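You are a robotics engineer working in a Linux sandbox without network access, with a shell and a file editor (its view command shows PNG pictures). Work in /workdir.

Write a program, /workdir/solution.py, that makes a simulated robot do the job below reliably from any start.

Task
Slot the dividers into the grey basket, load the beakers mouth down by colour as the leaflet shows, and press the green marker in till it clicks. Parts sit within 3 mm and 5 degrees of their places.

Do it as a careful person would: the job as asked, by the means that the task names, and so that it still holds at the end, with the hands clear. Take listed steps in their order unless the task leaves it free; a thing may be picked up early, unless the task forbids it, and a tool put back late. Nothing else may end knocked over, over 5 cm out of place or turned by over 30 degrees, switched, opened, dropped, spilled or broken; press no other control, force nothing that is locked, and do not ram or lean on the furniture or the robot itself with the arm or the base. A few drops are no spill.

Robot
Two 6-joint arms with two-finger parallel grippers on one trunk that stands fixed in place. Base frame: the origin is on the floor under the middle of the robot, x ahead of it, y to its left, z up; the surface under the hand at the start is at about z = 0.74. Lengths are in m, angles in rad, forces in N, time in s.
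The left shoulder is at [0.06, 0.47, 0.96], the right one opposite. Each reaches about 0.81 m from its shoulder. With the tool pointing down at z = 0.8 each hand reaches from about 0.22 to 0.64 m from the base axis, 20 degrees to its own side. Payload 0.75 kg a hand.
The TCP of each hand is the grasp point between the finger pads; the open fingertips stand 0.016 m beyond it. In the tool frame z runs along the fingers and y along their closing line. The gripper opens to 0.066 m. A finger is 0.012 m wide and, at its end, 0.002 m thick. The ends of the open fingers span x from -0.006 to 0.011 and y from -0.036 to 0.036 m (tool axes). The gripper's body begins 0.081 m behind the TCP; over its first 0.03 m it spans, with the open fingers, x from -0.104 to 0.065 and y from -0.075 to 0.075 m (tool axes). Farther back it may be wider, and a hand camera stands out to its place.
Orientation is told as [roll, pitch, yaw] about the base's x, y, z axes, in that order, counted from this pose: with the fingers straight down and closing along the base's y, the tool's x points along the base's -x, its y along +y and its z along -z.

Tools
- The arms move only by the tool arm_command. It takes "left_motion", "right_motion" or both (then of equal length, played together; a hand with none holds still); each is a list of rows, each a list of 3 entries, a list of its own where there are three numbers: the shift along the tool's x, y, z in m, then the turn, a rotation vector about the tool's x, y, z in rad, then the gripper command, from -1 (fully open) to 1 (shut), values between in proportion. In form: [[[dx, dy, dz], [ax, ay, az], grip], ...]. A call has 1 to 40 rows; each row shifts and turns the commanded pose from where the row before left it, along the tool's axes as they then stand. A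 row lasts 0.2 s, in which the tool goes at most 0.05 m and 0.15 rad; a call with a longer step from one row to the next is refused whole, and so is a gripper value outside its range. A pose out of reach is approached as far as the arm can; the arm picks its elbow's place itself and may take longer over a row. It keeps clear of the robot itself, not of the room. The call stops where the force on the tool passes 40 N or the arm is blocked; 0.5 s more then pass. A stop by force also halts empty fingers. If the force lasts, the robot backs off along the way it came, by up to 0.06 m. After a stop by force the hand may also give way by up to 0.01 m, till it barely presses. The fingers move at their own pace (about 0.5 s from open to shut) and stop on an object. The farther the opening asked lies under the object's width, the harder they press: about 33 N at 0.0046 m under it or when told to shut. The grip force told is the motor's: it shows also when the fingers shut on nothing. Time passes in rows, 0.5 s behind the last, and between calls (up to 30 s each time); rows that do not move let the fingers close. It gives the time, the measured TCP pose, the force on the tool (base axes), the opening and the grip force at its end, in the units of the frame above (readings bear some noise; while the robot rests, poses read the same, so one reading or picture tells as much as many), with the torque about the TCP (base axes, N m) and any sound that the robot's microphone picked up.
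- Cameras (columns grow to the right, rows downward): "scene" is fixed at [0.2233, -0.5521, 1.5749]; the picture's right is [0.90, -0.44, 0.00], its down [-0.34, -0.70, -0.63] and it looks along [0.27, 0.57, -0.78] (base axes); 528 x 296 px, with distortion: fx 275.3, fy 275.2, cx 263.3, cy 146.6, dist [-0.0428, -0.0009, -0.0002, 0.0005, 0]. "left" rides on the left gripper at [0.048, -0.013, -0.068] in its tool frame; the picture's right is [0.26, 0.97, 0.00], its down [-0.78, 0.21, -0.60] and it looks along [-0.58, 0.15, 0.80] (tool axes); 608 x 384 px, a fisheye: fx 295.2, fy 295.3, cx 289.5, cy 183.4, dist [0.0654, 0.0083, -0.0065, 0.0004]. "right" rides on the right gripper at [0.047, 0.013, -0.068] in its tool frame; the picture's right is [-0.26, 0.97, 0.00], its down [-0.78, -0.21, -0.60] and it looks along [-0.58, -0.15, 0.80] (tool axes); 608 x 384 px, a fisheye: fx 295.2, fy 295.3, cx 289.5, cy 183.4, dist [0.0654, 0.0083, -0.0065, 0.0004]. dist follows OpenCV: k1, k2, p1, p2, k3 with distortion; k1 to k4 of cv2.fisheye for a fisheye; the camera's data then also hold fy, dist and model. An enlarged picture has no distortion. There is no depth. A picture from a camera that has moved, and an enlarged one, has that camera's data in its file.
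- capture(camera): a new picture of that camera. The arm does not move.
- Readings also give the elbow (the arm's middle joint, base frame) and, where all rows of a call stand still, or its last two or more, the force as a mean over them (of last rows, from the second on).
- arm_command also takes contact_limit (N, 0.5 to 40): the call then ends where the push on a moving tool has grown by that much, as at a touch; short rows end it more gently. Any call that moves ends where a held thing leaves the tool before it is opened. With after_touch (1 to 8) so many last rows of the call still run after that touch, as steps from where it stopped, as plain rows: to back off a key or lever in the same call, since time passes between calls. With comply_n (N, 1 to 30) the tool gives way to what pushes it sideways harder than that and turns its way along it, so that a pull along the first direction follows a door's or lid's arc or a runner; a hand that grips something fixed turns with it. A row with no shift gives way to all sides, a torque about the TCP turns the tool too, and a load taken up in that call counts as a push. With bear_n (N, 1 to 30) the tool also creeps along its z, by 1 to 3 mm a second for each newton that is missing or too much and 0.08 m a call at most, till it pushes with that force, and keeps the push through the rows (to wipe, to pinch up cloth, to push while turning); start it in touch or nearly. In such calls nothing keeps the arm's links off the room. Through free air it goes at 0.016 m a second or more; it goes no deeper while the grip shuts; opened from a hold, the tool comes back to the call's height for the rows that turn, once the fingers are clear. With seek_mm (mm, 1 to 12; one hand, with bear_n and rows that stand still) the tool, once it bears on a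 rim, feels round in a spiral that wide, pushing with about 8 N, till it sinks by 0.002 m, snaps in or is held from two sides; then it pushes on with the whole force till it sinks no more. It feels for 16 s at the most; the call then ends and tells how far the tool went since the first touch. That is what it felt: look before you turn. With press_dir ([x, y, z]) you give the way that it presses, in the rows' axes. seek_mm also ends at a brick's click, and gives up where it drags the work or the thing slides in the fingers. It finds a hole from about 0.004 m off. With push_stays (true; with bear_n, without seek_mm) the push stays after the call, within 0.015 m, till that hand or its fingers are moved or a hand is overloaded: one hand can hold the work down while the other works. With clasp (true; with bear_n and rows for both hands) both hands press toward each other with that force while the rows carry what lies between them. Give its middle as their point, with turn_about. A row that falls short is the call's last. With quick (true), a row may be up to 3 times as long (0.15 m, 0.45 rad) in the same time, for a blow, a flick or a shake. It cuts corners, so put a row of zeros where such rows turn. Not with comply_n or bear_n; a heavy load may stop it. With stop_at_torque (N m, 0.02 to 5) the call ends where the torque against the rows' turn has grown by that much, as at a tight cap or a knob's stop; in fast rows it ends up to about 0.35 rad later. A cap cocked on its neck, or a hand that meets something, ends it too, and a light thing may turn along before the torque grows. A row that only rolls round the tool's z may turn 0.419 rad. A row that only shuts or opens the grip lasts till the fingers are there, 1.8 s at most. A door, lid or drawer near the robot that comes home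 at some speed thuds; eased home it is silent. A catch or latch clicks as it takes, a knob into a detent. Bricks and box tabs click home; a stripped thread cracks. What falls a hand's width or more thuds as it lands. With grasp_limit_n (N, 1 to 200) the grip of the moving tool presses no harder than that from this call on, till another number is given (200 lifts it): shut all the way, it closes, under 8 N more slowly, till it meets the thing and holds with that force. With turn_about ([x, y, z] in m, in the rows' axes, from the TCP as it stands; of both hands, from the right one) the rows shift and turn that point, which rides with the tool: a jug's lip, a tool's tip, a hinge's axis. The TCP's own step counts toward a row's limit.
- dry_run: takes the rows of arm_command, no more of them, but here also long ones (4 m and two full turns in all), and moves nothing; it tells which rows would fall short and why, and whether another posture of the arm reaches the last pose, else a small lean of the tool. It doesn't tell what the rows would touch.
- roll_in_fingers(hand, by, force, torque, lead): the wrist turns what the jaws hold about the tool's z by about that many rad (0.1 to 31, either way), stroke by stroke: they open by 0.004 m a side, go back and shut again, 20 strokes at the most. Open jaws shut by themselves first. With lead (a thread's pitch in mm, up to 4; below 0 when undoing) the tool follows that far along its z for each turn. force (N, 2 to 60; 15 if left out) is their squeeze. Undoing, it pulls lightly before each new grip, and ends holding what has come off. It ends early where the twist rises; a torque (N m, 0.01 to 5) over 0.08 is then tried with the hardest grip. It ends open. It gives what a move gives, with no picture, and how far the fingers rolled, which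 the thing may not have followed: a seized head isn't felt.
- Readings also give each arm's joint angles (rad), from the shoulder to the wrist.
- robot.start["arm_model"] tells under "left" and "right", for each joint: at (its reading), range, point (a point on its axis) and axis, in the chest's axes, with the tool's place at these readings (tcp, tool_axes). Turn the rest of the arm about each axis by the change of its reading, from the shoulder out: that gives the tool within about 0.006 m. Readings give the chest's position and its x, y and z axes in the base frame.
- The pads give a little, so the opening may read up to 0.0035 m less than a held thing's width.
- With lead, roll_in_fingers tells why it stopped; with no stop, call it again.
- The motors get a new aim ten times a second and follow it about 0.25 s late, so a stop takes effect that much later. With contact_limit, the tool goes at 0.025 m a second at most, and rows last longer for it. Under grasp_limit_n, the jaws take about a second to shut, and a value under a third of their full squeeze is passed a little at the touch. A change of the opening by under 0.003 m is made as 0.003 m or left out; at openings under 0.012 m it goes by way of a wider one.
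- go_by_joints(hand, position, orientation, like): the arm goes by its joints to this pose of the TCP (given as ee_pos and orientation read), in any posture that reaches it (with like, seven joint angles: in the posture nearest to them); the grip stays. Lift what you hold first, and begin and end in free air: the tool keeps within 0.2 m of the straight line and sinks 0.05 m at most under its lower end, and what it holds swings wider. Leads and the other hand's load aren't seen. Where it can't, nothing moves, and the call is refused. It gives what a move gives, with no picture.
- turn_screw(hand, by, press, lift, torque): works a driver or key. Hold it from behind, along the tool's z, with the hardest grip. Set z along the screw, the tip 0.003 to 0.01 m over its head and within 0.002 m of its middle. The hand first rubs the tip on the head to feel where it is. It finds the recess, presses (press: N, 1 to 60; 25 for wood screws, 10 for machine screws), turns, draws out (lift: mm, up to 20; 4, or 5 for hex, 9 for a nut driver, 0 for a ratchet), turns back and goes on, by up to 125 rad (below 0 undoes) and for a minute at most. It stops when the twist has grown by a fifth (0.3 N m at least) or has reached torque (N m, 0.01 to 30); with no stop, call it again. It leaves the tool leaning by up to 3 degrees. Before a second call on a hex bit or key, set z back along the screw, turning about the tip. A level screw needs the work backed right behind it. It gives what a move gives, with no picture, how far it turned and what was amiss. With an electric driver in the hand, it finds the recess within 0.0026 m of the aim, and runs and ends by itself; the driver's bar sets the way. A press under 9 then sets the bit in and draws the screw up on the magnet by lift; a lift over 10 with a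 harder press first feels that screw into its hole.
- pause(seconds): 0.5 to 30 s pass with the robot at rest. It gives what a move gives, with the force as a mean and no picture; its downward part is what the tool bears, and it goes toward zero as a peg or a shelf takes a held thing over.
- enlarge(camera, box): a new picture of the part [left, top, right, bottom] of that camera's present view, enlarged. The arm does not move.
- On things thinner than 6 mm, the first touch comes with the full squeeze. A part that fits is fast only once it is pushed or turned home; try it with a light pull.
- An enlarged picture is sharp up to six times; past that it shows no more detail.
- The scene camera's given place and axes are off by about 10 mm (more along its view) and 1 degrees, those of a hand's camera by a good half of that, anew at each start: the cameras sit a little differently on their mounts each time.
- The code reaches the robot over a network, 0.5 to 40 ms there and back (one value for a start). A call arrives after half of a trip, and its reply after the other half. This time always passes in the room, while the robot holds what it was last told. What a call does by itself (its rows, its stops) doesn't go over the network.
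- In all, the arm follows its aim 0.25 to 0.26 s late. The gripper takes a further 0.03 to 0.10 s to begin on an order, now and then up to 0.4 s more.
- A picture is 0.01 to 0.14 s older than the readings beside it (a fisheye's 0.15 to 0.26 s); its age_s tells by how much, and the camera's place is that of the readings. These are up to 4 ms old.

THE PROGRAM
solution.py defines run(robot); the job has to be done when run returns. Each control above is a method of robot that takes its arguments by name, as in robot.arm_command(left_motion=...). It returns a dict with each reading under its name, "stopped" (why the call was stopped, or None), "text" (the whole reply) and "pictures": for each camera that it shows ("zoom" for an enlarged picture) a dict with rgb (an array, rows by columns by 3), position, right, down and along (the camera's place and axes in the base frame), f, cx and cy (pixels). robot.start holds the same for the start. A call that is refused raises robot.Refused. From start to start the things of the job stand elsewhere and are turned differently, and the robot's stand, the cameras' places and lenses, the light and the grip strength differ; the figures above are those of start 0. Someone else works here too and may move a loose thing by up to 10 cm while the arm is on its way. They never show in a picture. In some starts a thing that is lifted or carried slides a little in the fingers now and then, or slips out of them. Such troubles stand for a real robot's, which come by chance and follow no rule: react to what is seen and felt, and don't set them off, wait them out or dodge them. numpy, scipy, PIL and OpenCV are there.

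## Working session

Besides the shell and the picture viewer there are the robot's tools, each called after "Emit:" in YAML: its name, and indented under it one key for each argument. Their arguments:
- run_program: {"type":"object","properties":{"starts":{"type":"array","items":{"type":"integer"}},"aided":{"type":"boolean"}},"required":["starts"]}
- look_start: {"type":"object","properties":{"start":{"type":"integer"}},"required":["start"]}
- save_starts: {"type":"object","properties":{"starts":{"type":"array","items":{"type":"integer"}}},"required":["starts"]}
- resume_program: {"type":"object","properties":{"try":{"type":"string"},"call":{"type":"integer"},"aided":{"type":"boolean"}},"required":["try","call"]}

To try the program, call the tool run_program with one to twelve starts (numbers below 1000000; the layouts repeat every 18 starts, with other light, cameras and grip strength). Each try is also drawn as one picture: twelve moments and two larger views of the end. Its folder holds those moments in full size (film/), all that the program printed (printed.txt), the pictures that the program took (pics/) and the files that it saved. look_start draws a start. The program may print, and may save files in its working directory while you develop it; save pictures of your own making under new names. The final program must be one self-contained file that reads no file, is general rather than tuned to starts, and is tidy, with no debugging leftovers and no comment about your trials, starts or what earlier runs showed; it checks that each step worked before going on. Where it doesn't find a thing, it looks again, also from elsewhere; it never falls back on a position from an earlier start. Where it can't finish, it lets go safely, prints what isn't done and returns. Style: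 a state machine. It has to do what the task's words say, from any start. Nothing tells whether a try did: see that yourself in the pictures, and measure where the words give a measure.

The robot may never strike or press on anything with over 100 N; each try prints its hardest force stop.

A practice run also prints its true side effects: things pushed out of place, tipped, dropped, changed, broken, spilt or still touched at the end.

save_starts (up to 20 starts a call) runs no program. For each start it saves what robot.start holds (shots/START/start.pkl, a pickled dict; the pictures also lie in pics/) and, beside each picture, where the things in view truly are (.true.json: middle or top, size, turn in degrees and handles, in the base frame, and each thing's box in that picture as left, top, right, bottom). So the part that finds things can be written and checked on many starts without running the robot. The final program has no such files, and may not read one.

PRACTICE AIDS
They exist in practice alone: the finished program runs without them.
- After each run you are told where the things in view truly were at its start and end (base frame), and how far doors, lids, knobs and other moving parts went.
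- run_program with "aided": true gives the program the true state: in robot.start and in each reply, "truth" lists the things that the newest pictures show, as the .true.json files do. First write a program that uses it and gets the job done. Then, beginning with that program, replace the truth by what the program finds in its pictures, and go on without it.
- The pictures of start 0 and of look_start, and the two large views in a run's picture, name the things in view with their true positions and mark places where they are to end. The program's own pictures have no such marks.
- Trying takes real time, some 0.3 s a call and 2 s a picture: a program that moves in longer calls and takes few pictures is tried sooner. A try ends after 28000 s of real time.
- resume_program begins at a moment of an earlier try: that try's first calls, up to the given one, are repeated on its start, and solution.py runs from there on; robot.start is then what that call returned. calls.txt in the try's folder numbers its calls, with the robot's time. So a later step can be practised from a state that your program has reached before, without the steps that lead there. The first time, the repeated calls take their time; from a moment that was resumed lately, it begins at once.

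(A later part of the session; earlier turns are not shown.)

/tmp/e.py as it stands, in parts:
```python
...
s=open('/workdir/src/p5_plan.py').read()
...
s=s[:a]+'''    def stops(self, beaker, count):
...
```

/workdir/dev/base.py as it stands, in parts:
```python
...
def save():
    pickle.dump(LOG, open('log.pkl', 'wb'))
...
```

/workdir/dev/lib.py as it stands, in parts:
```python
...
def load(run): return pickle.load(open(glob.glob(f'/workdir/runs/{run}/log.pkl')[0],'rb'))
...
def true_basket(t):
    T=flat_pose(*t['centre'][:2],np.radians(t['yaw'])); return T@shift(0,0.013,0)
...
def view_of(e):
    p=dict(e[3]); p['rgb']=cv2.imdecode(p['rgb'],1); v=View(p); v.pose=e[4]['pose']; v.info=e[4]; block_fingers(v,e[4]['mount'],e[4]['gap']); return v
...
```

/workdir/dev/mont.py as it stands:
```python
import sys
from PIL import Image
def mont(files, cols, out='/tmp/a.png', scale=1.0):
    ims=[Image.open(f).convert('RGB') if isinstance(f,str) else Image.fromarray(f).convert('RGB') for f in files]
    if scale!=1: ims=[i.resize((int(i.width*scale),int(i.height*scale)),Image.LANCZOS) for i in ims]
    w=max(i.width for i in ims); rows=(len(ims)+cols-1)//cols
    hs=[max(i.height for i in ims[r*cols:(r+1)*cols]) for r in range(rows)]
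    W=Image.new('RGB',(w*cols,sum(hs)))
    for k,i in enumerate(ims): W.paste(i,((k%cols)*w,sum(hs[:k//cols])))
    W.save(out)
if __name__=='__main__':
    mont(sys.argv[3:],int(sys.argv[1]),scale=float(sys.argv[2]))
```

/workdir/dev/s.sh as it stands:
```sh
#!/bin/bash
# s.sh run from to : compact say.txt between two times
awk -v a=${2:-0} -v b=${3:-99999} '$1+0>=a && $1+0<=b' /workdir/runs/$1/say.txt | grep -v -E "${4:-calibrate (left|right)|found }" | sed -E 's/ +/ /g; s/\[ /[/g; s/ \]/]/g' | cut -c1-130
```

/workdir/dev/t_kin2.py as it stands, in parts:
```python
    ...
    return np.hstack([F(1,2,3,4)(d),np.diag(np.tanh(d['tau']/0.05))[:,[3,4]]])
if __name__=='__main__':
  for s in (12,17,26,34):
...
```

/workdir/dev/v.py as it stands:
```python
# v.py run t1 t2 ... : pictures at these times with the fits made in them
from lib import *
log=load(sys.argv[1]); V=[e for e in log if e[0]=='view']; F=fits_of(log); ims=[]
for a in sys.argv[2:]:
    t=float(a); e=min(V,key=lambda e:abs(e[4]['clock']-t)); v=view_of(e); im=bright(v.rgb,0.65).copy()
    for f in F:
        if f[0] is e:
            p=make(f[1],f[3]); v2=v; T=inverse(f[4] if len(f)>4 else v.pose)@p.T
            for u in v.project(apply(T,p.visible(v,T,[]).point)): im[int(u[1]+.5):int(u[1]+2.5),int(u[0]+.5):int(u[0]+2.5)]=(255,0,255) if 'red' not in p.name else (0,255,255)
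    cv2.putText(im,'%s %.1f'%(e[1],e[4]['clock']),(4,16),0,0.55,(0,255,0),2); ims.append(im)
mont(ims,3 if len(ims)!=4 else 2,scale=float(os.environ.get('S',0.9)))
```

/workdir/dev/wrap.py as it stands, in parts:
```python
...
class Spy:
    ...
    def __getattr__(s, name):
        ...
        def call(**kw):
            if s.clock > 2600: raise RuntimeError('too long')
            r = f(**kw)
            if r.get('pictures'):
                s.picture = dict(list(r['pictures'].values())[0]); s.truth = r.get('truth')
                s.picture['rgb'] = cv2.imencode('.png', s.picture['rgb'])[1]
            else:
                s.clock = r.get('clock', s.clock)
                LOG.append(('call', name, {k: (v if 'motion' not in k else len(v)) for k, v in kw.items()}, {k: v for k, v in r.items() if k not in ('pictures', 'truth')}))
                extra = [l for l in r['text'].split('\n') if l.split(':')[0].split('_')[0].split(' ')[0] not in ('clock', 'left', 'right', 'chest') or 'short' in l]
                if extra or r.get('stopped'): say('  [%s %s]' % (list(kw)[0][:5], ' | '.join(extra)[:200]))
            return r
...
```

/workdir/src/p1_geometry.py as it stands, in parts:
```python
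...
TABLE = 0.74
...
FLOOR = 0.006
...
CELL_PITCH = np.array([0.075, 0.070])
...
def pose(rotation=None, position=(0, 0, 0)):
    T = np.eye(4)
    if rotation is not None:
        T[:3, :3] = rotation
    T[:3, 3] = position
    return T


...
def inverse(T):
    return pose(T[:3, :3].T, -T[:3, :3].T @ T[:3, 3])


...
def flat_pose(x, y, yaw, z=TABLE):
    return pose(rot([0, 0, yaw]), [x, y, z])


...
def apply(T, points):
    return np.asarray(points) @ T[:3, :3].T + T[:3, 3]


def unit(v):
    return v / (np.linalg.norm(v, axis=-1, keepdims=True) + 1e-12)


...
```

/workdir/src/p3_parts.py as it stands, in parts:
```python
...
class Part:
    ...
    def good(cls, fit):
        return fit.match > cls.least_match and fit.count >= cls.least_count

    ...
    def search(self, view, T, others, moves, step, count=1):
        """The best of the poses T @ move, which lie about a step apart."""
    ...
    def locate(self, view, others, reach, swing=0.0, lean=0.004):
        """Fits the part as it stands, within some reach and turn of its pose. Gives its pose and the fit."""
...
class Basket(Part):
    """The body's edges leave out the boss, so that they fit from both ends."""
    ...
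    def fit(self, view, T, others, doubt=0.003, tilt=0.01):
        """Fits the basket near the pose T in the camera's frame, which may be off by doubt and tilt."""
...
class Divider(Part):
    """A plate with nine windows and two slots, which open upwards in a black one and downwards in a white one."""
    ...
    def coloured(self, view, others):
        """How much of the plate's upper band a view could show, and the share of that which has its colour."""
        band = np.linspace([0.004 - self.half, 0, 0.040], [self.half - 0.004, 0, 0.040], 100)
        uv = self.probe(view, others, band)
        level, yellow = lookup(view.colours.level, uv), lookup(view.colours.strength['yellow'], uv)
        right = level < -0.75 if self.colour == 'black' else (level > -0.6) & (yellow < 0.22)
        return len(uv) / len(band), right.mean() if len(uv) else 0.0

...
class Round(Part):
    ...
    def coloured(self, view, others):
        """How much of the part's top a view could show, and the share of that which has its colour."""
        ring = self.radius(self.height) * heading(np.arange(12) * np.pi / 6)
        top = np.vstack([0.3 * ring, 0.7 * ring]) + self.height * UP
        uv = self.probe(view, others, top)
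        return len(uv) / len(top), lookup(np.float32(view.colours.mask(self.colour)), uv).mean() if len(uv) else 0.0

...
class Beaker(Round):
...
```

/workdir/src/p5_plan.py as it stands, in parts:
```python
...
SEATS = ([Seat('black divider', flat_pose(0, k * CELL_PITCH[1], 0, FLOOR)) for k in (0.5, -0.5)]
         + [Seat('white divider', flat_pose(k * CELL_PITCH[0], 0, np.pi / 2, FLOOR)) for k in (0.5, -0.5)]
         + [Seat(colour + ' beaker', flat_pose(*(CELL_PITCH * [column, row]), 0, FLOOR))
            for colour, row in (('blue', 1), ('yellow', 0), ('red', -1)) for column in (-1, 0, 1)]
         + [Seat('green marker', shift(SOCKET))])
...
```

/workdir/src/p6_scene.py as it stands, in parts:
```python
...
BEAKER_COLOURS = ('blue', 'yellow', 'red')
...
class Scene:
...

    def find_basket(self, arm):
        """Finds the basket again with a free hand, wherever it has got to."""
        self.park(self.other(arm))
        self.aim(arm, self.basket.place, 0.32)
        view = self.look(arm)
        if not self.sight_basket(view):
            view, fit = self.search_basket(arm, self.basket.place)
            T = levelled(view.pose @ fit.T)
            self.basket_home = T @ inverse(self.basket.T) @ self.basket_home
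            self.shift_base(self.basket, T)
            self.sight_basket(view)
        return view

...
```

View /tmp/a.png

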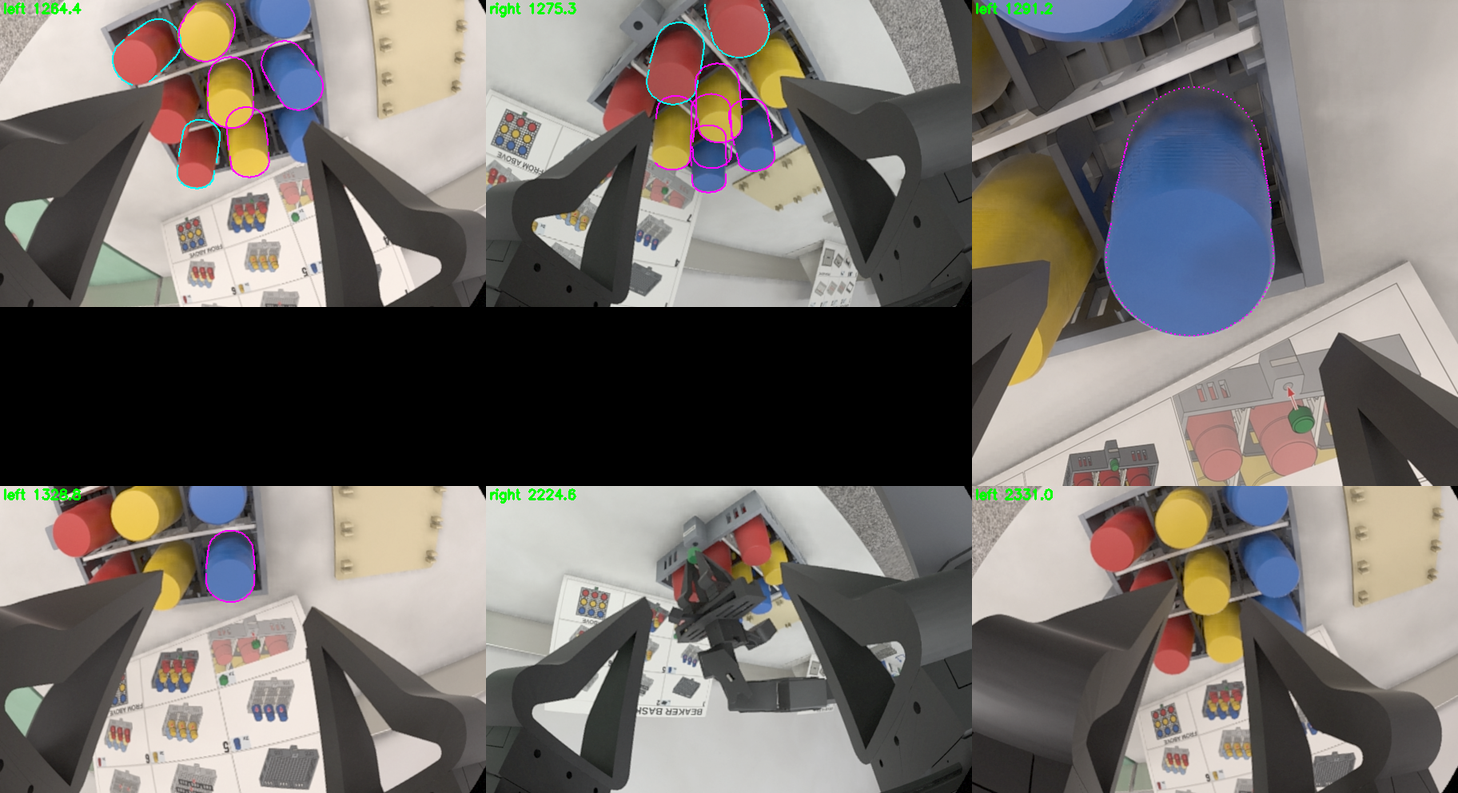

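```bash
cd /workdir/dev; cat > t_acc.py <<'EOF'
# accuracy of beaker sightings against truth, by elevation
from lib import *
from multiprocessing import Pool
def true_scene(truth):
    b=[t for t in truth if 'basket' in t['name']]
    if not b: return None
    return true_basket(b[0])
def work(run):
    log=load(run); out=[]; known={}
    for e in log:
        if e[0]!='view' or not e[5]: continue
        for t in e[5]: known[t['name']]=t
        if not any(k in e[2] for k in ('check','find_basket')) or e[4]['clock']<400: continue
        v=view_of(e)
        if v.lens!='fisheye': continue
        B=true_scene(list(known.values())); bk=Basket(B); bk.body+=bk.boss
        parts=[]
        for t in known.values():
            n=t['name']
            if 'beaker' in n and abs(t['centre'][2]-0.79)<0.002:
                p=Beaker([c for c in BEAKER_COLOURS if c in n][0],flat_pose(*t['centre'][:2],0,TABLE+FLOOR)); p.now=any(t is u for u in e[5]); parts.append(p)
        divs=[Divider(s.name.split()[0],B@s.T) for s in SEATS[:4]]
        allp=[bk]+parts+divs
        f=bk.fit(v,inverse(v.pose)@B,allp,0.01,0.006)
        v.pose=B@inverse(f.T); f=bk.fit(v,f.T,allp,0.003,0.004)
        if f.match<0.7: continue
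        v.pose=B@inverse(f.T)
        for p in parts:
            if not p.now or p.coloured(v,allp)[0]<0.9: continue
            T,g=p.locate(v,allp,0.006,*p.play)
            if not p.good(g): continue
            d=(apply(T,p.pinch)-apply(p.T,p.pinch))[:2]; way=apply(p.T,p.pinch)-v.pose[:3,3]; u=unit(way[:2])
            out.append((np.degrees(np.arctan2(np.hypot(*way[:2]),-way[2])),np.linalg.norm(way),g.count,f.count,1e3*d@u,1e3*(d[0]*u[1]-d[1]*u[0]),BEAKER_COLOURS.index(p.colour),g.match))
    return out
if __name__=='__main__':
    runs=[r.split('/')[-1] for r in sorted(glob.glob('/workdir/runs/018_*'))]
    print([e[5][0] for e in load(runs[0]) if e[0]=='view' and e[5]][30])
    A=np.array(sum(Pool(2).map(work,runs),[])); np.save('/tmp/acc.npy',A)
    for lo,hi in ((0,12),(12,22),(22,32),(32,42),(42,52),(52,90)):
        for c in range(3):
            m=(A[:,0]>=lo)&(A[:,0]<hi)&(A[:,6]==c)
            if m.sum(): print(lo,hi,BEAKER_COLOURS[c],m.sum(),'dist %.2f'%A[m,1].mean(),'along %.2f+-%.2f across %.2f+-%.2f'%(A[m,4].mean(),A[m,4].std(),A[m,5].mean(),A[m,5].std()))
EOF
time python3 t_acc.py
```

```text
{'name': 'grey beaker basket', 'centre': [0.461, 0.056, 0.766], 'size': [0.235, 0.246, 0.052], 'yaw': -72.0, 'tilt': 0, 'foot_top_z': [0.74, 0.792]}
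0 12 blue 2 dist 0.23 along 0.39+-0.75 across -0.28+-0.57
0 12 yellow 1 dist 0.23 along 0.01+-0.00 across 0.61+-0.00
0 12 red 2 dist 0.23 along 0.43+-0.78 across 0.46+-0.44
12 22 blue 6 dist 0.23 along 0.03+-0.35 across 0.66+-0.98
12 22 yellow 21 dist 0.23 along 0.09+-0.49 across 0.11+-0.25
12 22 red 2 dist 0.24 along -0.11+-0.08 across -0.31+-0.11
22 32 blue 14 dist 0.21 along -0.13+-0.30 across -0.07+-0.38
22 32 yellow 44 dist 0.24 along 0.83+-0.29 across -0.10+-0.38
22 32 red 1 dist 0.26 along -0.62+-0.00 across 0.03+-0.00
32 42 blue 38 dist 0.25 along 0.59+-0.51 across 0.28+-0.69
32 42 yellow 42 dist 0.26 along 0.85+-0.34 across 0.14+-0.39
32 42 red 11 dist 0.26 along 0.83+-0.65 across -0.03+-0.36
42 52 blue 8 dist 0.30 along 0.72+-0.61 across -0.18+-0.50
42 52 yellow 8 dist 0.26 along 0.71+-0.35 across -0.11+-0.38
42 52 red 28 dist 0.30 along 1.18+-0.32 across 0.41+-0.53
52 90 blue 14 dist 0.35 along 1.01+-0.47 across 0.35+-0.43
real	0m45.876s
user	1m14.482s
sys	0m1.231s
```

```bash
cd /workdir; dev/s.sh 018_start9 122 580 'settle|calibrate|found|sight (red|blue|yellow|green)' | head -120
```

```text
 122.3 front 0.29600000000000015 0.0 0.6699999999999999
 122.3 SCAN
 126.1 stand 0.00
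 132.5 stand 0.00
 136.3 stand 0.00
 142.7 stand 0.88
 152.9 read stand 0.98 ['black', 'white', 'black', 'white']
 160.0 CHOOSE
 160.0 move left basket from [525.6 31.8 740.] to [495.9 61.5 740.] tilt 0.00
 160.0 PICK
 167.5 basket left 0.89 288 [-0.18 -0.1 -0.36 -2.73 0.49 1.26]
 178.5 gap 6.8 [1.26 -0.94 0.74 -3.15 -0.82 3.52]
 178.5 DRAG
 192.3 basket left 0.92 760 [0.57 -0.39 0.33 -1.19 -1.93 -7.2]
 192.3 CHOOSE
 192.3 move left black divider from [647.89 369.01 746.] to [495.7 25.63 746.] final tilt 0.30
 192.3 PICK
 199.8 stand 0.86 24 [0.1 0. -0. -0.02 -0.01 -0.58]
 210.6 gap 3.2 [3.11 0.71 2.64 1.97 -10. 2.79]
 212.1 SLOT
 228.7 basket left 0.95 445 [0.27 0.04 0.41 -1.05 -0.22 -0.86]
 229.8 basket right 0.95 1062 [0.17 -0.34 1.14 -3.31 1.71 0.41]
 229.8 held right 0.58 313 [-0.28 0.23 1.73 6.67 2.67 1.14]
 229.8 feet [-108.67 0.63 113.75 110.33 0.62 114.81]
 234.6 basket left 0.92 332 [-0.15 0.17 0.3 -3.19 0.73 -0.07]
 235.8 basket right 0.95 734 [0.19 0.16 0.7 -1.26 1.38 -0.16]
 235.8 held right 0.87 418 [0.21 1.26 -0.49 7.51 -0.27 0.01]
 235.8 feet [-109.82 0.87 53.06 109.18 0.61 53.77]
 247.0 in [0.59 -0.31 -33.15 1.41 -1.49 1.38]
 248.0 basket right 0.96 603 [0.02 -0.3 1.16 -2.54 2.31 -0.62]
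 248.0 held right 0.71 380 [0.37 1.17 -0.42 18.25 0.57 0.95]
 248.0 feet [-109.72 0.5 32.96 109.28 0.19 32.5]
 255.8 down [0.96 0.83 -0.14 6.92 -4.96 -1.28]
 256.8 basket right 0.95 536 [0.71 0.32 1.1 -3.19 2.24 0.18]
 256.8 held right 0.82 474 [-0.29 -1.43 -0.65 -34.28 -6.86 -2.58]
 256.8 feet [-110.21 -0.92 -1.03 108.79 -0.64 -0.83]
 259.4 CHECK
 263.2 basket right 0.95 738 [0.85 0.25 1.22 -3.53 1.99 -0.23]
 263.2 seated 0.84 531
 263.2 placed black divider [2.58 28.57] False
 263.2 CHOOSE
 263.2 move left black divider from [494.9 22.71 744.67] to [495.56 25.42 746.] final tilt 0.30
 263.2 PICK
 273.1 basket left 0.91 507 [0.23 0.47 0.32 -2.59 0.96 0.07]
 281.5 gap 3.2 [0.57 -0.26 -1.05 -2.7 -0.7 -0.44]
 283.0 SLOT
 292.7 basket left 0.93 447 [0.25 0.37 0.46 -1.43 0.15 -0.51]
 293.9 basket right 0.94 1046 [0.79 0.06 0.75 -1.71 1.41 1.78]
 293.9 held right 0.58 316 [-0.28 0.01 2.21 4.56 2.25 1.]
 293.9 feet [-109.6 -1.04 109.79 109.4 -0.84 109.17]
 299.3 basket left 0.90 329 [0.1 0.26 0.34 -1.47 1.75 0.25]
 300.4 basket right 0.96 735 [0.45 0.05 0.94 -2.16 1.13 0.87]
 300.4 held right 0.82 408 [0.61 0.58 0.18 5.47 -0.5 1.1]
 300.4 feet [-109.19 0.1 53.32 109.81 0.42 53.72]
 310.4 in [0.18 -0.41 -28.06 -0.69 0.08 1.46]
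 311.4 basket right 0.96 580 [0.34 -0.09 1. -2.21 2.3 1.09]
 311.4 held right 0.71 371 [-0.57 -0.06 -0.05 2.2 1.18 1.46]
 311.4 feet [-110.27 0.58 28.13 108.73 0.26 27.89]
 319.2 down [0.61 0.44 -1. 1.89 -1.64 -2.64]
 320.2 basket right 0.95 526 [0.88 0.5 0.94 -2.21 1.45 1.14]
 320.2 held right 0.80 465 [0.6 -1.74 -1.86 -38.55 -3.24 -2.5]
 320.2 feet [-110.04 -0.69 -0.93 108.96 -0.11 -0.87]
 322.8 CHECK
 326.4 basket right 0.95 712 [0.51 0.29 0.89 -2.47 2.86 -1.56]
 326.4 seated 0.85 533
 326.4 placed black divider [2.41 29.68] False
 326.4 CHOOSE
 326.4 move left black divider from [494.98 23. 743.69] to [495.04 24.29 746.] final tilt 0.30
 326.4 PICK
 336.3 basket left 0.90 507 [0.58 0.37 0.46 -2.1 0.12 -0.37]
 346.3 gap 3.2 [0.17 -0.57 -2.93 -3.79 -1.37 -4.29]
 347.9 SLOT
 357.5 basket left 0.93 447 [0.17 -0.12 0.31 -1.14 -0.03 -0.35]
 358.7 basket right 0.95 1037 [0.43 -0.29 0.72 -2.16 1.3 -0.92]
 358.7 held right 0.67 380 [0.12 1.19 3.21 0.32 0.68 0.06]
 358.7 feet [-110.8 -1.1 108.23 108.2 -1.3 108.51]
 365.2 basket left 0.92 342 [-0.22 0.03 0.54 -2.02 -0.1 0.25]
 366.4 basket right 0.94 703 [0.78 -0.23 0.91 -2.6 1.68 0.23]
 366.4 held right 0.68 359 [-0.08 0.61 0.3 3.03 -1.91 0.8]
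 366.4 feet [-110.37 -1.04 52.92 108.63 -1.02 52.31]
 377.4 in [0.17 -0.23 -31.72 1.29 -1.35 2.26]
 378.4 basket right 0.95 583 [0.08 -0.1 0.95 -2.01 1.96 -1.54]
 378.4 held right 0.67 359 [0.1 1.15 -2.84 5.38 -1.78 0.46]
 378.4 feet [-109.5 0.48 28.85 109.5 -0.02 28.93]
 385.6 down [1.01 -0.31 -0.87 1.05 -5.16 -3.05]
 386.6 basket right 0.94 532 [0.2 -0.22 1.08 -2.63 2.04 -1.44]
 386.6 held right 0.83 492 [0.11 -1.59 0.59 -26.27 -2.47 -1.25]
 386.6 feet [-110.14 0.04 -1.27 108.86 0.71 -1.49]
 389.2 CHECK
 392.8 basket right 0.94 723 [0.54 -0.39 0.91 -2.96 1.51 -0.59]
 392.8 seated 0.85 536
 392.8 placed black divider [2.3 17.49] False
 392.8 CHOOSE
 392.8 move left black divider from [493.85 21.82 744.72] to [494.51 23.97 746.] final tilt 0.30
 392.8 PICK
 402.6 basket left 0.92 509 [0.23 -0.23 0.23 -2.63 -0.41 0.16]
 407.7 gap 3.2 [0.1 -1.28 1.7 -9.47 -3.64 1.22]
 409.3 SLOT
 419.0 basket left 0.92 443 [0.13 -0.09 0.33 -1.13 0.66 -1.23]
 420.1 basket right 0.95 1049 [0.57 0.35 0.61 -1.66 1.4 1.58]
 420.1 held right 0.58 310 [-0.14 -0.05 2.33 6.35 2.05 0.88]
 420.1 feet [-110.58 -0.47 110.82 108.41 -0.13 109.29]
 430.3 basket left 0.91 323 [-0.12 0.13 0.7 -3.12 -0.64 0.67]
 431.4 basket right 0.95 716 [0.35 0.16 1.01 -1.93 0.81 1.53]
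 431.4 held right 0.68 341 [0.16 1.01 -1.45 9.7 -2.53 0.07]
 431.4 feet [-108.96 -0.26 51.35 110.04 0.58 50.9]
 441.5 in [0.87 -0.32 -31.82 -0.56 -4.08 2.26]
 442.5 basket right 0.95 595 [-0.04 0.06 0.74 -2.03 2.02 -0.98]
 442.5 held right 0.70 375 [0.29 1.24 0.19 9.9 -0.44 0.32]
 442.5 feet [-110.04 0.61 32.41 108.96 0.12 31.62]
 448.4 down [1.65 -0.84 0.74 -0.88 -4.77 -0.44]
 449.4 basket right 0.94 505 [0.5 -0.86 0.68 -1.99 2.41 -0.08]
 449.4 held right 0.82 468 [0.03 -0.7 -1.73 -21.05 -6.36 -1.97]
 449.4 feet [-110.54 0.9 -2.5 108.46 0.99 -2.04]
 452.1 CHECK
 455.8 basket right 0.95 693 [-0.01 -1.14 0.82 -2.2 3.36 -2.12]
 455.8 seated 0.85 532
 455.8 placed black divider [2.01 9.14] True
 455.8 CHOOSE
 455.8 move left black divider from [544.94 354.25 746.] to [490.03 94.01 746.] final tilt 0.00
```

```bash
cd /workdir/dev; cat > t_tr.py <<'EOF'
# t_tr.py run t... : true poses in the basket's frame
from lib import *
log=load(sys.argv[1]); ts=[float(a) for a in sys.argv[2:]]; known={}
for e in log:
    if e[0]!='view' or not e[5]: continue
    for t in e[5]: known[t['name']]=t
    if ts and e[4]['clock']>=ts[0]-0.05:
        ts.pop(0); b=[t for t in known.values() if 'basket' in t['name']][0]; B=true_basket(b); print('t',e[4]['clock'],b['centre'],b['yaw'])
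        for t in known.values():
            p=apply(inverse(B),t['centre'])*1e3
            if abs(p[0])<130 and abs(p[1])<150 and t is not b: print('   ',t['name'],np.round(p,1),'yaw',round(t['yaw']-b['yaw'],1),'tilt',t['tilt'],'' if any(t is u for u in e[5]) else '(old)')
EOF
python3 t_tr.py 018_start9 263.2 326.4 455.8;  dev_s=1; ./s.sh 018_start9 520 600 'settle|calibrate|found|sight (red|blue|yellow|green)'
```

```text
t 263.2 [0.492, 0.072, 0.766] -177.0
    long black divider [ 0.5 34.  28. ] yaw 180.0 tilt 0 
t 326.4 [0.491, 0.072, 0.766] -177.0
    long black divider [-0.5 35.1 28. ] yaw 180.0 tilt 0 
t 455.8 [0.49, 0.073, 0.766] -177.0
    long black divider [-0.5 34.1 28. ] yaw 180.0 tilt 0 
 520.6 basket right 0.91 705 [-0.77 0.37 0.64 -2. 1.92 -0.3]
 520.6 held right 0.73 310 [-1.22 1.14 0.34 13.34 -23.09 1.05]
 520.6 feet [-109.16 -0.06 29.85 109.75 -0.74 35.95]
 529.3 down [0.12 -0.02 0.52 2.49 4.43 2.45]
 530.3 basket right 0.93 561 [-0.94 -0.49 0.48 -1.71 3.19 -1.19]
 530.3 held right 0.59 267 [1.26 -0.12 -0.45 0.27 45.96 -0.16]
 530.3 feet [-110.34 0.3 1.43 108.62 -0.25 -2.64]
 532.9 CHECK
 536.7 basket right 0.94 646 [-0.31 -0.71 0.54 -1.96 2.92 0.38]
 536.7 seated 0.75 355
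 536.7 placed black divider [1.38 16.41] True
 536.7 CHOOSE
 536.7 move left white divider from [705.57 377.28 746.57] to [529.08 62.14 746.] final tilt 0.30
 536.7 PICK
 553.6 stand 0.88 38 [0.52 1.65 0.04 0.15 0.05 -0.34]
 553.6 CHOOSE
 553.6 SCAN
 560.5 stand 0.99
 565.9 read stand 0.95 ['white', 'white']
 565.9 CHOOSE
 565.9 move left white divider from [703.92 377.48 746.57] to [529.08 62.14 746.] final tilt 0.30
 565.9 PICK
 576.2 stand 0.91 31 [-0.07 -0.16 0.1 0.2 0.02 -4.61]
 576.2 CHOOSE
 576.2 SCAN
 583.5 stand 1.00
 589.0 read stand 0.97 ['white', 'white']
 589.0 CHOOSE
 589.0 move left white divider from [703.86 377.49 746.57] to [529.08 62.14 746.] final tilt 0.30
 589.0 PICK
 599.2 stand 0.90 28 [-0.55 -0.27 0. -0.09 -0.02 -1.59]
 599.2 CHOOSE
 599.2 SCAN
```

```bash
cd /workdir/dev; S=0.8 python3 v.py 018_start9 263.2 256.8 553.6 565.9 576.2 152.9
```

```text
(no output)
```

View /tmp/a.png

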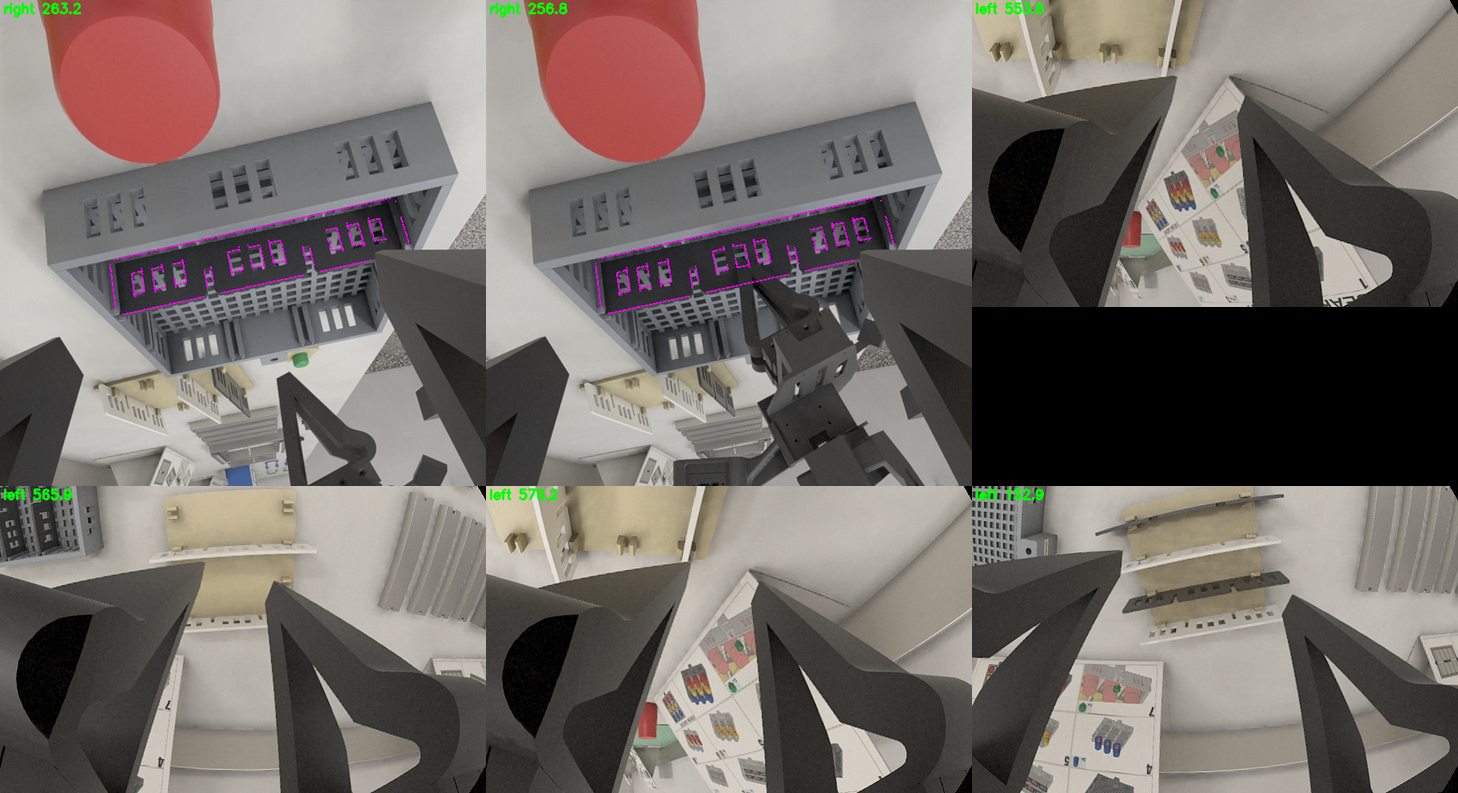

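```bash
cd /workdir/dev; cat sum.py; cat > t_pl.py <<'EOF'
# t_pl.py 018 : true error of each placed beaker (mm, base axes) beside the measured one
from lib import *
import re
A=[]
for r in sorted(glob.glob(f'/workdir/runs/{sys.argv[1]}_*')):
    log=load(r.split('/')[-1]); known={}; move=None; row=[]
    for e in log:
        if e[0]=='view' and e[5]:
            for t in e[5]: known[t['name']]=t
        if e[0]=='note' and e[1]=='say':
            s=e[2]
            if ' move ' in s: move=s
            if ' placed ' in s and 'beaker' in s and 'None' not in s:
                b=[t for t in known.values() if 'basket' in t['name']][0]; B=true_basket(b)
                to=np.array([float(x) for x in re.search(r'to \[(.*?)\]',move).group(1).split()])/1e3
                t=min((t for t in known.values() if 'beaker' in t['name'] and 'basket' not in t['name']),key=lambda t:np.linalg.norm(np.array(t['centre'][:2])-to[:2]))
                p=apply(inverse(B),t['centre'])[:2]; d=p-np.round(p/CELL_PITCH)*CELL_PITCH; d=B[:2,:2]@d*1e3
                side=move.split()[2]; sh=np.array([0.06,0.47 if side=='left' else -0.47]); u=unit(to[:2]-sh)
                tilt=float(move.split()[-1]); meas=float(re.search(r'\[ *([\d.]+)',s).group(1))
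                A.append((side=='left',tilt,d@u,d[1]*u[0]-d[0]*u[1],np.hypot(*d),meas))
                if np.hypot(*d)>2 or meas>2.1: row.append('%s %s%d true %.1f(r%.1f t%.1f) meas %.1f'%(s.split()[0],side[0],np.degrees(tilt),np.hypot(*d),A[-1][2],A[-1][3],meas))
    print(r.split('/')[-1],'; '.join(row))
A=np.array(A)
for L in (1,0):
    for lo,hi in ((0,0.12),(0.12,0.32),(0.32,1)):
        m=(A[:,0]==L)&(A[:,1]>=lo)&(A[:,1]<hi)
        if m.sum(): print('RL'[L],lo,hi,m.sum(),'radial %.2f+-%.2f tang %.2f+-%.2f true %.2f max %.1f meas %.2f'%(A[m,2].mean(),A[m,2].std(),A[m,3].mean(),A[m,3].std(),A[m,4].mean(),A[m,4].max(),A[m,5].mean()))
EOF
python3 t_pl.py 018
```

```text
import sys,re,glob
for run in sys.argv[1:]:
  for d in sorted(glob.glob(f'/workdir/runs/{run}*')):
    out=[];cur=None;ins=0
    for l in open(d+'/say.txt'):
        l=re.sub(r'\s+',' ',l).replace('[ ','[').replace(' ]',']').strip(); w=l.split()
        if len(w)<2 or not re.match(r'[\d.]+$',w[0]): continue
        t=int(float(w[0]))
        if w[1]=='move':
            n={'black':'K','white':'W','blue':'b','yellow':'y','red':'r','green':'M','basket':'B'}[w[3]]
            out.append(' %s%s%s%d'%('' if 'final' in w or n=='B' else '^' if 'cell' in w else '~',n,w[2][0].upper(),round(float(w[-1])*57.3))); ins=0
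        elif w[1]=='in': ins+=1
        elif w[1]=='placed':
            m=re.search(r'\[([\d.]+)',l); out.append('%s%s%s'%('x%d'%ins if ins>1 else '','=%.1f'%float(m[1]) if m else '','!' if m and w[-1]=='False' else ''))
        elif w[1]=='TROUBLE': out.append(' <%d %s>'%(t,' '.join(w[2:]).replace('the ','')[:34]))
        elif w[1]=='gone': out.append(' (%d gone %s)'%(t,w[2]))
        elif w[1] in('SCAN','INSPECT','FINISH'): out.append(' %s@%d'%(w[1][:2],t))
        elif 'heard' in l and 'snap' not in l: out.append(' (%d %s)'%(t,re.search(r'heard: ([\w, ]+)',l)[1]))
        elif w[1] in('wall','TRUTH'): out.append(' '+l)
    s=''.join(out); s=re.sub(r'( \S+)(\1){2,}',lambda m:m[1]+'*%d'%(len(m[0])//len(m[1])),s)
    print(d.split('/')[-1],s[:1100]); print()
018_start0 1155.4 r22 true 1.9(r1.8 t-0.6) meas 2.9
018_start1 605.1 r5 true 17.4(r-10.0 t14.2) meas 2.9; 656.5 l0 true 17.4(r-8.9 t-14.9) meas 0.9; 711.7 r0 true 17.4(r-11.4 t13.1) meas 1.6; 943.9 r28 true 2.7(r2.7 t-0.7) meas 2.9
018_start2 669.4 l2 true 22.9(r0.4 t22.9) meas 1.1
018_start3 635.2 r2 true 30.8(r28.1 t-12.6) meas 1.2; 700.1 l0 true 30.8(r4.1 t30.5) meas 0.8; 760.2 r2 true 30.8(r28.1 t-12.6) meas 0.7
018_start5 544.8 l34 true 38.7(r-38.6 t2.7) meas 1.8; 760.5 l17 true 1.3(r-0.4 t1.2) meas 2.7; 1267.9 r28 true 2.8(r-1.4 t2.4) meas 1.9; 1355.0 l5 true 2.8(r-2.3 t-1.5) meas 0.3; 1843.0 r34 true 1.3(r1.1 t0.6) meas 2.2
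018_start9 
L 0 0.12 31 radial 0.01+-1.91 tang 1.34+-7.27 true 3.22 max 30.8 meas 0.96
L 0.12 0.32 8 radial 0.18+-0.55 tang 0.13+-0.88 true 1.01 max 1.3 meas 1.36
L 0.32 1 4 radial -9.36+-16.90 tang 0.68+-1.29 true 10.28 max 38.7 meas 1.56
R 0 0.12 10 radial 3.82+-12.92 tang 0.10+-8.31 true 10.19 max 30.8 meas 1.11
R 0.12 0.32 8 radial -0.24+-0.60 tang -0.33+-0.58 true 0.87 max 1.3 meas 1.09
R 0.32 1 26 radial 0.70+-0.93 tang 0.25+-0.70 true 1.27 max 2.8 meas 0.92
```

```bash
cd /workdir; dev/s.sh 018_start3 1455 1580 'settle|calibrate|found|sight (red|blue|yellow)'; dev/s.sh 018_start3 129 310 'settle|calibrate|found|sight|held|feet|basket (left|right)' ; echo; dev/s.sh 018_start5 1170 1230 'settle|calibrate';  dev/s.sh 018_start5 1395 1422 'settle|calibrate'
```

```text
1457.5 [right stops so far: 1]
1458.4 [left_ stops so far: 1]
1461.7 [left_ stops so far: 1]
1463.5 [left_ stops so far: 1]
1464.5 [secon stops so far: 1]
1466.1 [secon stops so far: 1]
1466.1 sight green marker 0.99 123 [1. 1.] [2.36 -4.69 0. 0. 0. 0.] True
1468.5 [left_ stops so far: 1]
1469.4 [left_ stops so far: 1]
1470.3 [left_ stops so far: 1]
1471.2 [left_ stops so far: 1]
1472.8 [left_ stops so far: 1]
1473.7 [left_ stops so far: 1]
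1474.6 [left_ stops so far: 1]
1475.5 [left_ stops so far: 1]
1476.5 [left_ stops so far: 1]
1477.4 [left_ stops so far: 1]
1478.3 [left_ stops so far: 1]
1479.2 [left_ stops so far: 1]
1480.2 [left_ stops so far: 1]
1480.2 gap 20.7 [-0.98 -0.2 -1.71 4.03 13.14 -0.97]
1481.7 [left_ stops so far: 1]
1481.7 PRESS
1484.4 [left_ stops so far: 1]
1487.6 [left_ stops so far: 1]
1489.1 [left_ stops so far: 1]
1492.8 [right stops so far: 1]
1493.8 [secon stops so far: 1]
1493.8 basket left 0.78 76 [-0.95 0.24 0.37 -0.76 0.34 2.3]
1493.8 basket left 0.80 78 [-0.96 0.28 0.47 -0.55 0.13 2.4]
1495.1 [secon stops so far: 1]
1495.1 basket right 0.81 183 [0.94 0.08 -0.75 1. 3.12 3.56]
1496.3 [secon stops so far: 1]
1496.3 held left 0.97 77 [-0.78 0.08 2.31 4.12 -3.67 0.]
1497.8 [left_ stops so far: 1]
1499.9 [left_ stops so far: 1]
1500.8 [left_ stops so far: 1]
1501.8 [left_ stops so far: 1]
1502.7 [left_ stops so far: 1]
1503.6 [left_ stops so far: 1]
1504.5 [left_ stops so far: 1]
1505.5 [secon stops so far: 1]
1505.5 basket left 0.89 57 [-1.41 -0.2 -0.37 0.21 -0.21 -2.21]
1505.5 basket left 0.89 57 [-1.39 -0.24 -0.43 0.12 0.1 -2.43]
1506.8 [secon stops so far: 1]
1506.8 basket right 0.84 176 [-0.32 0.49 -0.5 0.87 2.58 -0.24]
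1508.0 [secon stops so far: 1]
1508.0 held left 0.94 74 [0.16 0.04 -0.19 0.61 -10.97 0.]
1509.4 [left_ stops so far: 1]
1510.4 [left_ stops so far: 1]
1511.3 [left_ stops so far: 1]
1512.2 [left_ stops so far: 1]
1513.2 [left_ stops so far: 1]
1514.1 [left_ stops so far: 1]
1515.0 [left_ stops so far: 1]
1515.9 [left_ stops so far: 1]
1516.8 [left_ stops so far: 1]
1518.0 [left_ stops so far: 1]
1518.9 [left_ stops so far: 1]
1518.9 in [-0.83 1.94 -5.91 7.98 10.58 2.72]
1520.4 [left_ stops so far: 1]
1520.4 push 10 [0.56 0.9 -5.33 12.51 -6.22 -3.82] [10.8, -9.8, 14.9]
1521.9 [left_ stops so far: 1]
1521.9 push 16 [1.98 -0.24 -4.61 11.25 -11.11 -7.58] [10.7, -8.0, 18.6]
1523.5 [left_ stops so far: 1]
1523.5 push 21 [5.21 -2.75 -2.56 0.16 -26.75 -9.72] [0.5, 0.3, 19.8]
1525.0 [left_ stops so far: 1]
1525.0 push 26 [5.52 -2.85 -2.04 3.72 -30.72 -12.63] [5.8, -3.8, 22.5]
1526.5 [left_ stops so far: 1]
1526.5 push 31 [8.59 -5.02 3.19 -7.1 -41.08 -7.81] [5.9, -5.7, 30.3]
1528.0 [left_ stops so far: 1]
1528.0 push 35 [8.72 -5.07 3.1 -5.43 -41.98 -6.36] [2.7, -2.8, 28.3]
1529.1 [left_ stops so far: 1]
1530.8 [left_ stops so far: 1]
1531.8 [left_ stops so far: 1]
1532.7 [left_ stops so far: 1]
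1533.7 [secon stops so far: 1]
1533.7 basket left 0.88 61 [-0.57 -2.51 -0.95 0.56 1.59 -7.16]
1533.7 basket left 0.88 61 [-0.59 -2.51 -0.96 0.55 1.17 -6.85]
1534.9 [secon stops so far: 1]
1534.9 basket right 0.79 149 [0.73 -2.14 -0.18 0.95 0.87 -6.1]
1536.0 [secon stops so far: 1]
1536.0 held left 0.88 57 [2.54 0.04 8.31 0.49 -161.32 0.04]
1536.0 TROUBLE the green marker cannot be put down as it is held
1536.0 RECOVER
1537.3 [secon stops so far: 1]
1539.8 [left_ stops so far: 1]
1540.9 [secon stops so far: 1]
1545.2 [left_ stops so far: 1]
1546.9 [right stops so far: 1]
1547.9 [secon stops so far: 1]
1547.9 basket right 0.88 134 [-1.08 0.1 -0.92 0.27 1.67 0.53]
1547.9 CHOOSE
1547.9 FINISH
1553.2 [right stops so far: 1]
1556.5 [left_ stops so far: 1]
1559.5 [left_ stops so far: 1]
1560.4 [left_ stops so far: 1]
1561.3 [left_ stops so far: 1]
1562.2 [left_ stops so far: 1]
1563.1 [left_ stops so far: 1]
1564.1 [left_ stops so far: 1]
1565.0 [left_ stops so far: 1]
1565.9 [left_ stops so far: 1]
1566.8 [left_ stops so far: 1]
1567.7 [left_ stops so far: 1]
1568.9 [left_ stops so far: 1]
1570.1 [left_ stops so far: 1]
1573.2 [left_ stops so far: 1]
1576.3 [left_ stops so far: 1]
1576.3 wall 860
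 129.7 front 0.24800000000000014 0.0 1.11
 129.7 SCAN
 133.6 stand 0.00
 140.8 stand 0.00
 144.7 stand 0.00
 151.3 stand 0.88
 160.7 read stand 0.77 ['white']
 167.3 read stand 0.95 ['white', 'black', 'black', 'white']
 167.3 CHOOSE
 167.3 move right basket from [471.59 12.88 740.] to [441.89 42.58 740.] tilt 0.00
 167.3 PICK
 187.8 gap 6.7 [0.16 -0.28 0.86 1.18 1.64 -1.16]
 187.8 DRAG
 199.2 CHOOSE
 199.2 move left black divider from [555.16 327.46 746.] to [478.91 24.24 746.] final tilt 0.20
 199.2 PICK
 211.4 stand 0.86 24 [-0.07 0. 0. -0.04 0.01 -1.39]
 220.2 gap 3.1 [-0.96 0.02 -1.05 1.21 3.53 0.97]
 221.8 SLOT
 254.7 in [-0.41 -0.47 -31.8 -1.43 2.44 2.11]
 263.5 down [-0.61 0.29 -0. 2.98 6.93 -1.17]
 267.1 CHECK
 270.7 seated 0.59 313
 270.7 placed black divider [0.78 4.43] True
 270.7 CHOOSE
 270.7 move left black divider from [455.95 296.28 746.] to [413.48 48.86 746.] final tilt 0.00
 270.7 PICK
 285.6 stand 0.93 41 [1.2 0.45 0.71 0.59 1.09 2.97]
 294.4 gap 3.1 [-0.63 -0.66 -0.67 -2.55 0.57 1.09]
 295.9 SLOT
 306.8 [right stops so far: 1 | stopped in row 19 (right hand): the arm was blocked (hand on the other arm); the commanded pose is
 306.8 TROUBLE the right arm was stopped on its way
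 306.8 RECOVER
 307.8 [secon stops so far: 1]
 309.7 [left_ stops so far: 1]

1178.0 basket left 0.80 251 [0.32 0.27 -0.27 -0.63 -0.18 3.84]
1178.0 sight red beaker 0.95 137 [1. 1.] [1.27 0.49 0. 0. 0. -0.] True
1178.0 placed red beaker [1.36 0.] True
1178.0 CHOOSE
1178.0 move right red beaker from [686.74 -246.37 740.] to [401.37 130.99 746.] final tilt 0.50
1178.0 PICK
1191.5 sight red beaker 0.58 86 [1. 1.] [1.29 -0.75 0. 0. 0. -0.] False
1191.5 CHOOSE
1191.5 SCAN
1196.9 sight red beaker 1.00 160 [1. 1.] [0.15 0.39 0. 0. 0. -0.] True
1196.9 found red beaker [686.44 -246.01 740.]
1196.9 CHOOSE
1196.9 move right red beaker from [686.44 -246.01 740.] to [401.37 130.99 746.] final tilt 0.50
1196.9 PICK
1205.5 sight red beaker 0.57 84 [1. 1.] [1.3 -1. 0. 0. 0. 0.] False
1205.5 CHOOSE
1205.5 SCAN
1210.8 sight red beaker 1.00 160 [1. 1.] [0.21 0.05 0. 0. 0. 0.01] True
1210.8 found red beaker [686.49 -246.35 740.]
1210.8 CHOOSE
1210.8 move right red beaker from [686.49 -246.35 740.] to [401.37 130.99 746.] final tilt 0.50
1210.8 PICK
1219.3 sight red beaker 0.98 139 [1. 1.] [-1.16 -2.17 0. 0. 0. -0.02] True
1226.4 gap 47.5 [-1.76 -0.41 -1.15 -4.77 9.93 -0.34]
1228.0 SET
1396.9 basket right 0.90 32 [-0.02 1.91 0.59 -0.92 0.03 10.32]
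1396.9 basket right 0.89 31 [0.06 1.8 0.61 -0.62 0.04 8.99]
1398.2 basket left 0.84 150 [-0.31 0.93 -1.04 -0.25 0.62 -0.28]
1398.2 held right 0.92 95 [0.46 -0.14 -0.03 4.82 11.34 -0.]
1403.7 down [-0.05 0.01 0.04 -0.21 -0.47 1.9]
1404.6 CHECK
1415.8 basket right 0.73 92 [0.75 0.21 0.09 1.34 -0.16 2.7]
1415.8 basket right 0.73 93 [0.74 0.21 0.07 1.15 -0.36 3.05]
1420.6 basket right 0.85 133 [-0.29 0.01 -0.81 1.24 0.88 0.63]
1420.6 sight blue beaker 0.92 48 [0. 0.] [1.33 1.12 0. 0. 0. 0.] False
1420.6 sight blue beaker 0.27 14 [0.46 1.] [12.71 -0.08 0. 0. 0. -0.] False
1420.6 placed blue beaker [0. 0.] True
1420.6 CHOOSE
1420.6 SCAN
```

```bash
cd /workdir/dev; sed -i "s/'chest') or 'short' in l/'chest', 'stops') or 'short' in l/" wrap.py; cat > t_c.py <<'EOF'
from lib import *
log=load(sys.argv[1]); a,b=float(sys.argv[2]),float(sys.argv[3])
for e in log:
    if e[0]=='call' and a<=e[3]['clock']<=b:
        r=e[3]; print(r['clock'],e[2],'L',np.array(r['left_ee_pos'])*1e3,np.array(r['left_orientation']),'R',np.array(r['right_ee_pos'])*1e3,np.array(r['right_orientation']))
        if r['stopped']: print(r['text'][-900:])
EOF
python3 t_c.py 018_start3 296 308; python3 t_tr.py 018_start3 1493.8 1508 1533.7 1536 | grep -E "^t|marker"; S=0.8 python3 v.py 018_start3 1505.5 1506.8 1508.0 1533.7 1534.9 1536.0
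```

```text
298.4 {'left_motion': 10} L [454.6 300.2 958.6] [-0.02 -0.01 -1.32] R [ 357.6 -469.1 1015.2] [-0.   -0.04 -0.08]
301.0 {'left_motion': 10} L [418.   54.7 958.6] [-0.02  0.   -1.98] R [ 357.7 -469.  1015.2] [-0.   -0.04 -0.08]
302.5 {'left_motion': 5} L [416.1  55.8 898.9] [-0.02  0.   -1.99] R [ 357.7 -469.  1015.3] [-0.   -0.04 -0.08]
306.8 {'right_motion': 24} L [443.   86.7 892.2] [-0.03  0.05 -1.98] R [401.1 -69.2 970.3] [-0.13 -0.62 -0.29]
os: [0.443, 0.0867, 0.8922]
left_orientation: [-0.026, 0.047, -1.984]
left_ft_force: [1.7, 1.1, -2.9]
left_wrist_torque: [0.26, -0.12, -0.05]
left_finger_gap: 0.0031
left_grip_force: 22.1
left_joint angles: [0.798, 0.778, 0.0, 0.927, -0.035, 1.478, -1.182]
left_elbow: [0.237, 0.289, 1.132]
right_ee_pos: [0.4011, -0.0692, 0.9703]
right_orientation: [-0.133, -0.616, -0.29]
right_ft_force: [1.9, 4.3, 4.3]
right_wrist_torque: [0.24, -0.02, -0.05]
right_finger_gap: 0.023
right_grip_force: 0.1
right_joint angles: [1.091, 0.607, 0.0, 1.1, -0.63, 1.482, 1.494]
right_elbow: [0.162, -0.2751, 1.1722]
right joints allow a turn about the tool's z of: [1.571, -4.538]
chest position: [0.0001, -0.0, 0.9601]
chest axes: [[1.0, 0.0, 0.0], [0.0, 1.0, 0.0], [0.0, 0.0, 1.0]]
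stops so far: 1
stopped in row 19 (right hand): the arm was blocked (hand on the other arm); the commanded pose is now the measured one
307.8 {'seconds': 0.5} L [442.7  86.8 891.4] [-0.03  0.05 -1.98] R [401.1 -69.5 969.6] [-0.14 -0.61 -0.28]
t 1493.8 [0.418, 0.083, 0.766] 68.0
    green marker [ -14.3 -119.1  133. ] yaw -228.0 tilt 1 
t 1508.0 [0.418, 0.083, 0.766] 68.0
    green marker [   0.4 -126.1   73. ] yaw -227.0 tilt 1 
t 1533.7 [0.42, 0.083, 0.766] 67.0
    green marker [   2.5 -123.8   76. ] yaw -229.0 tilt 8 
t 1536.0 [0.42, 0.083, 0.766] 67.0
    green marker [   2.5 -123.8   76. ] yaw -229.0 tilt 8 
```

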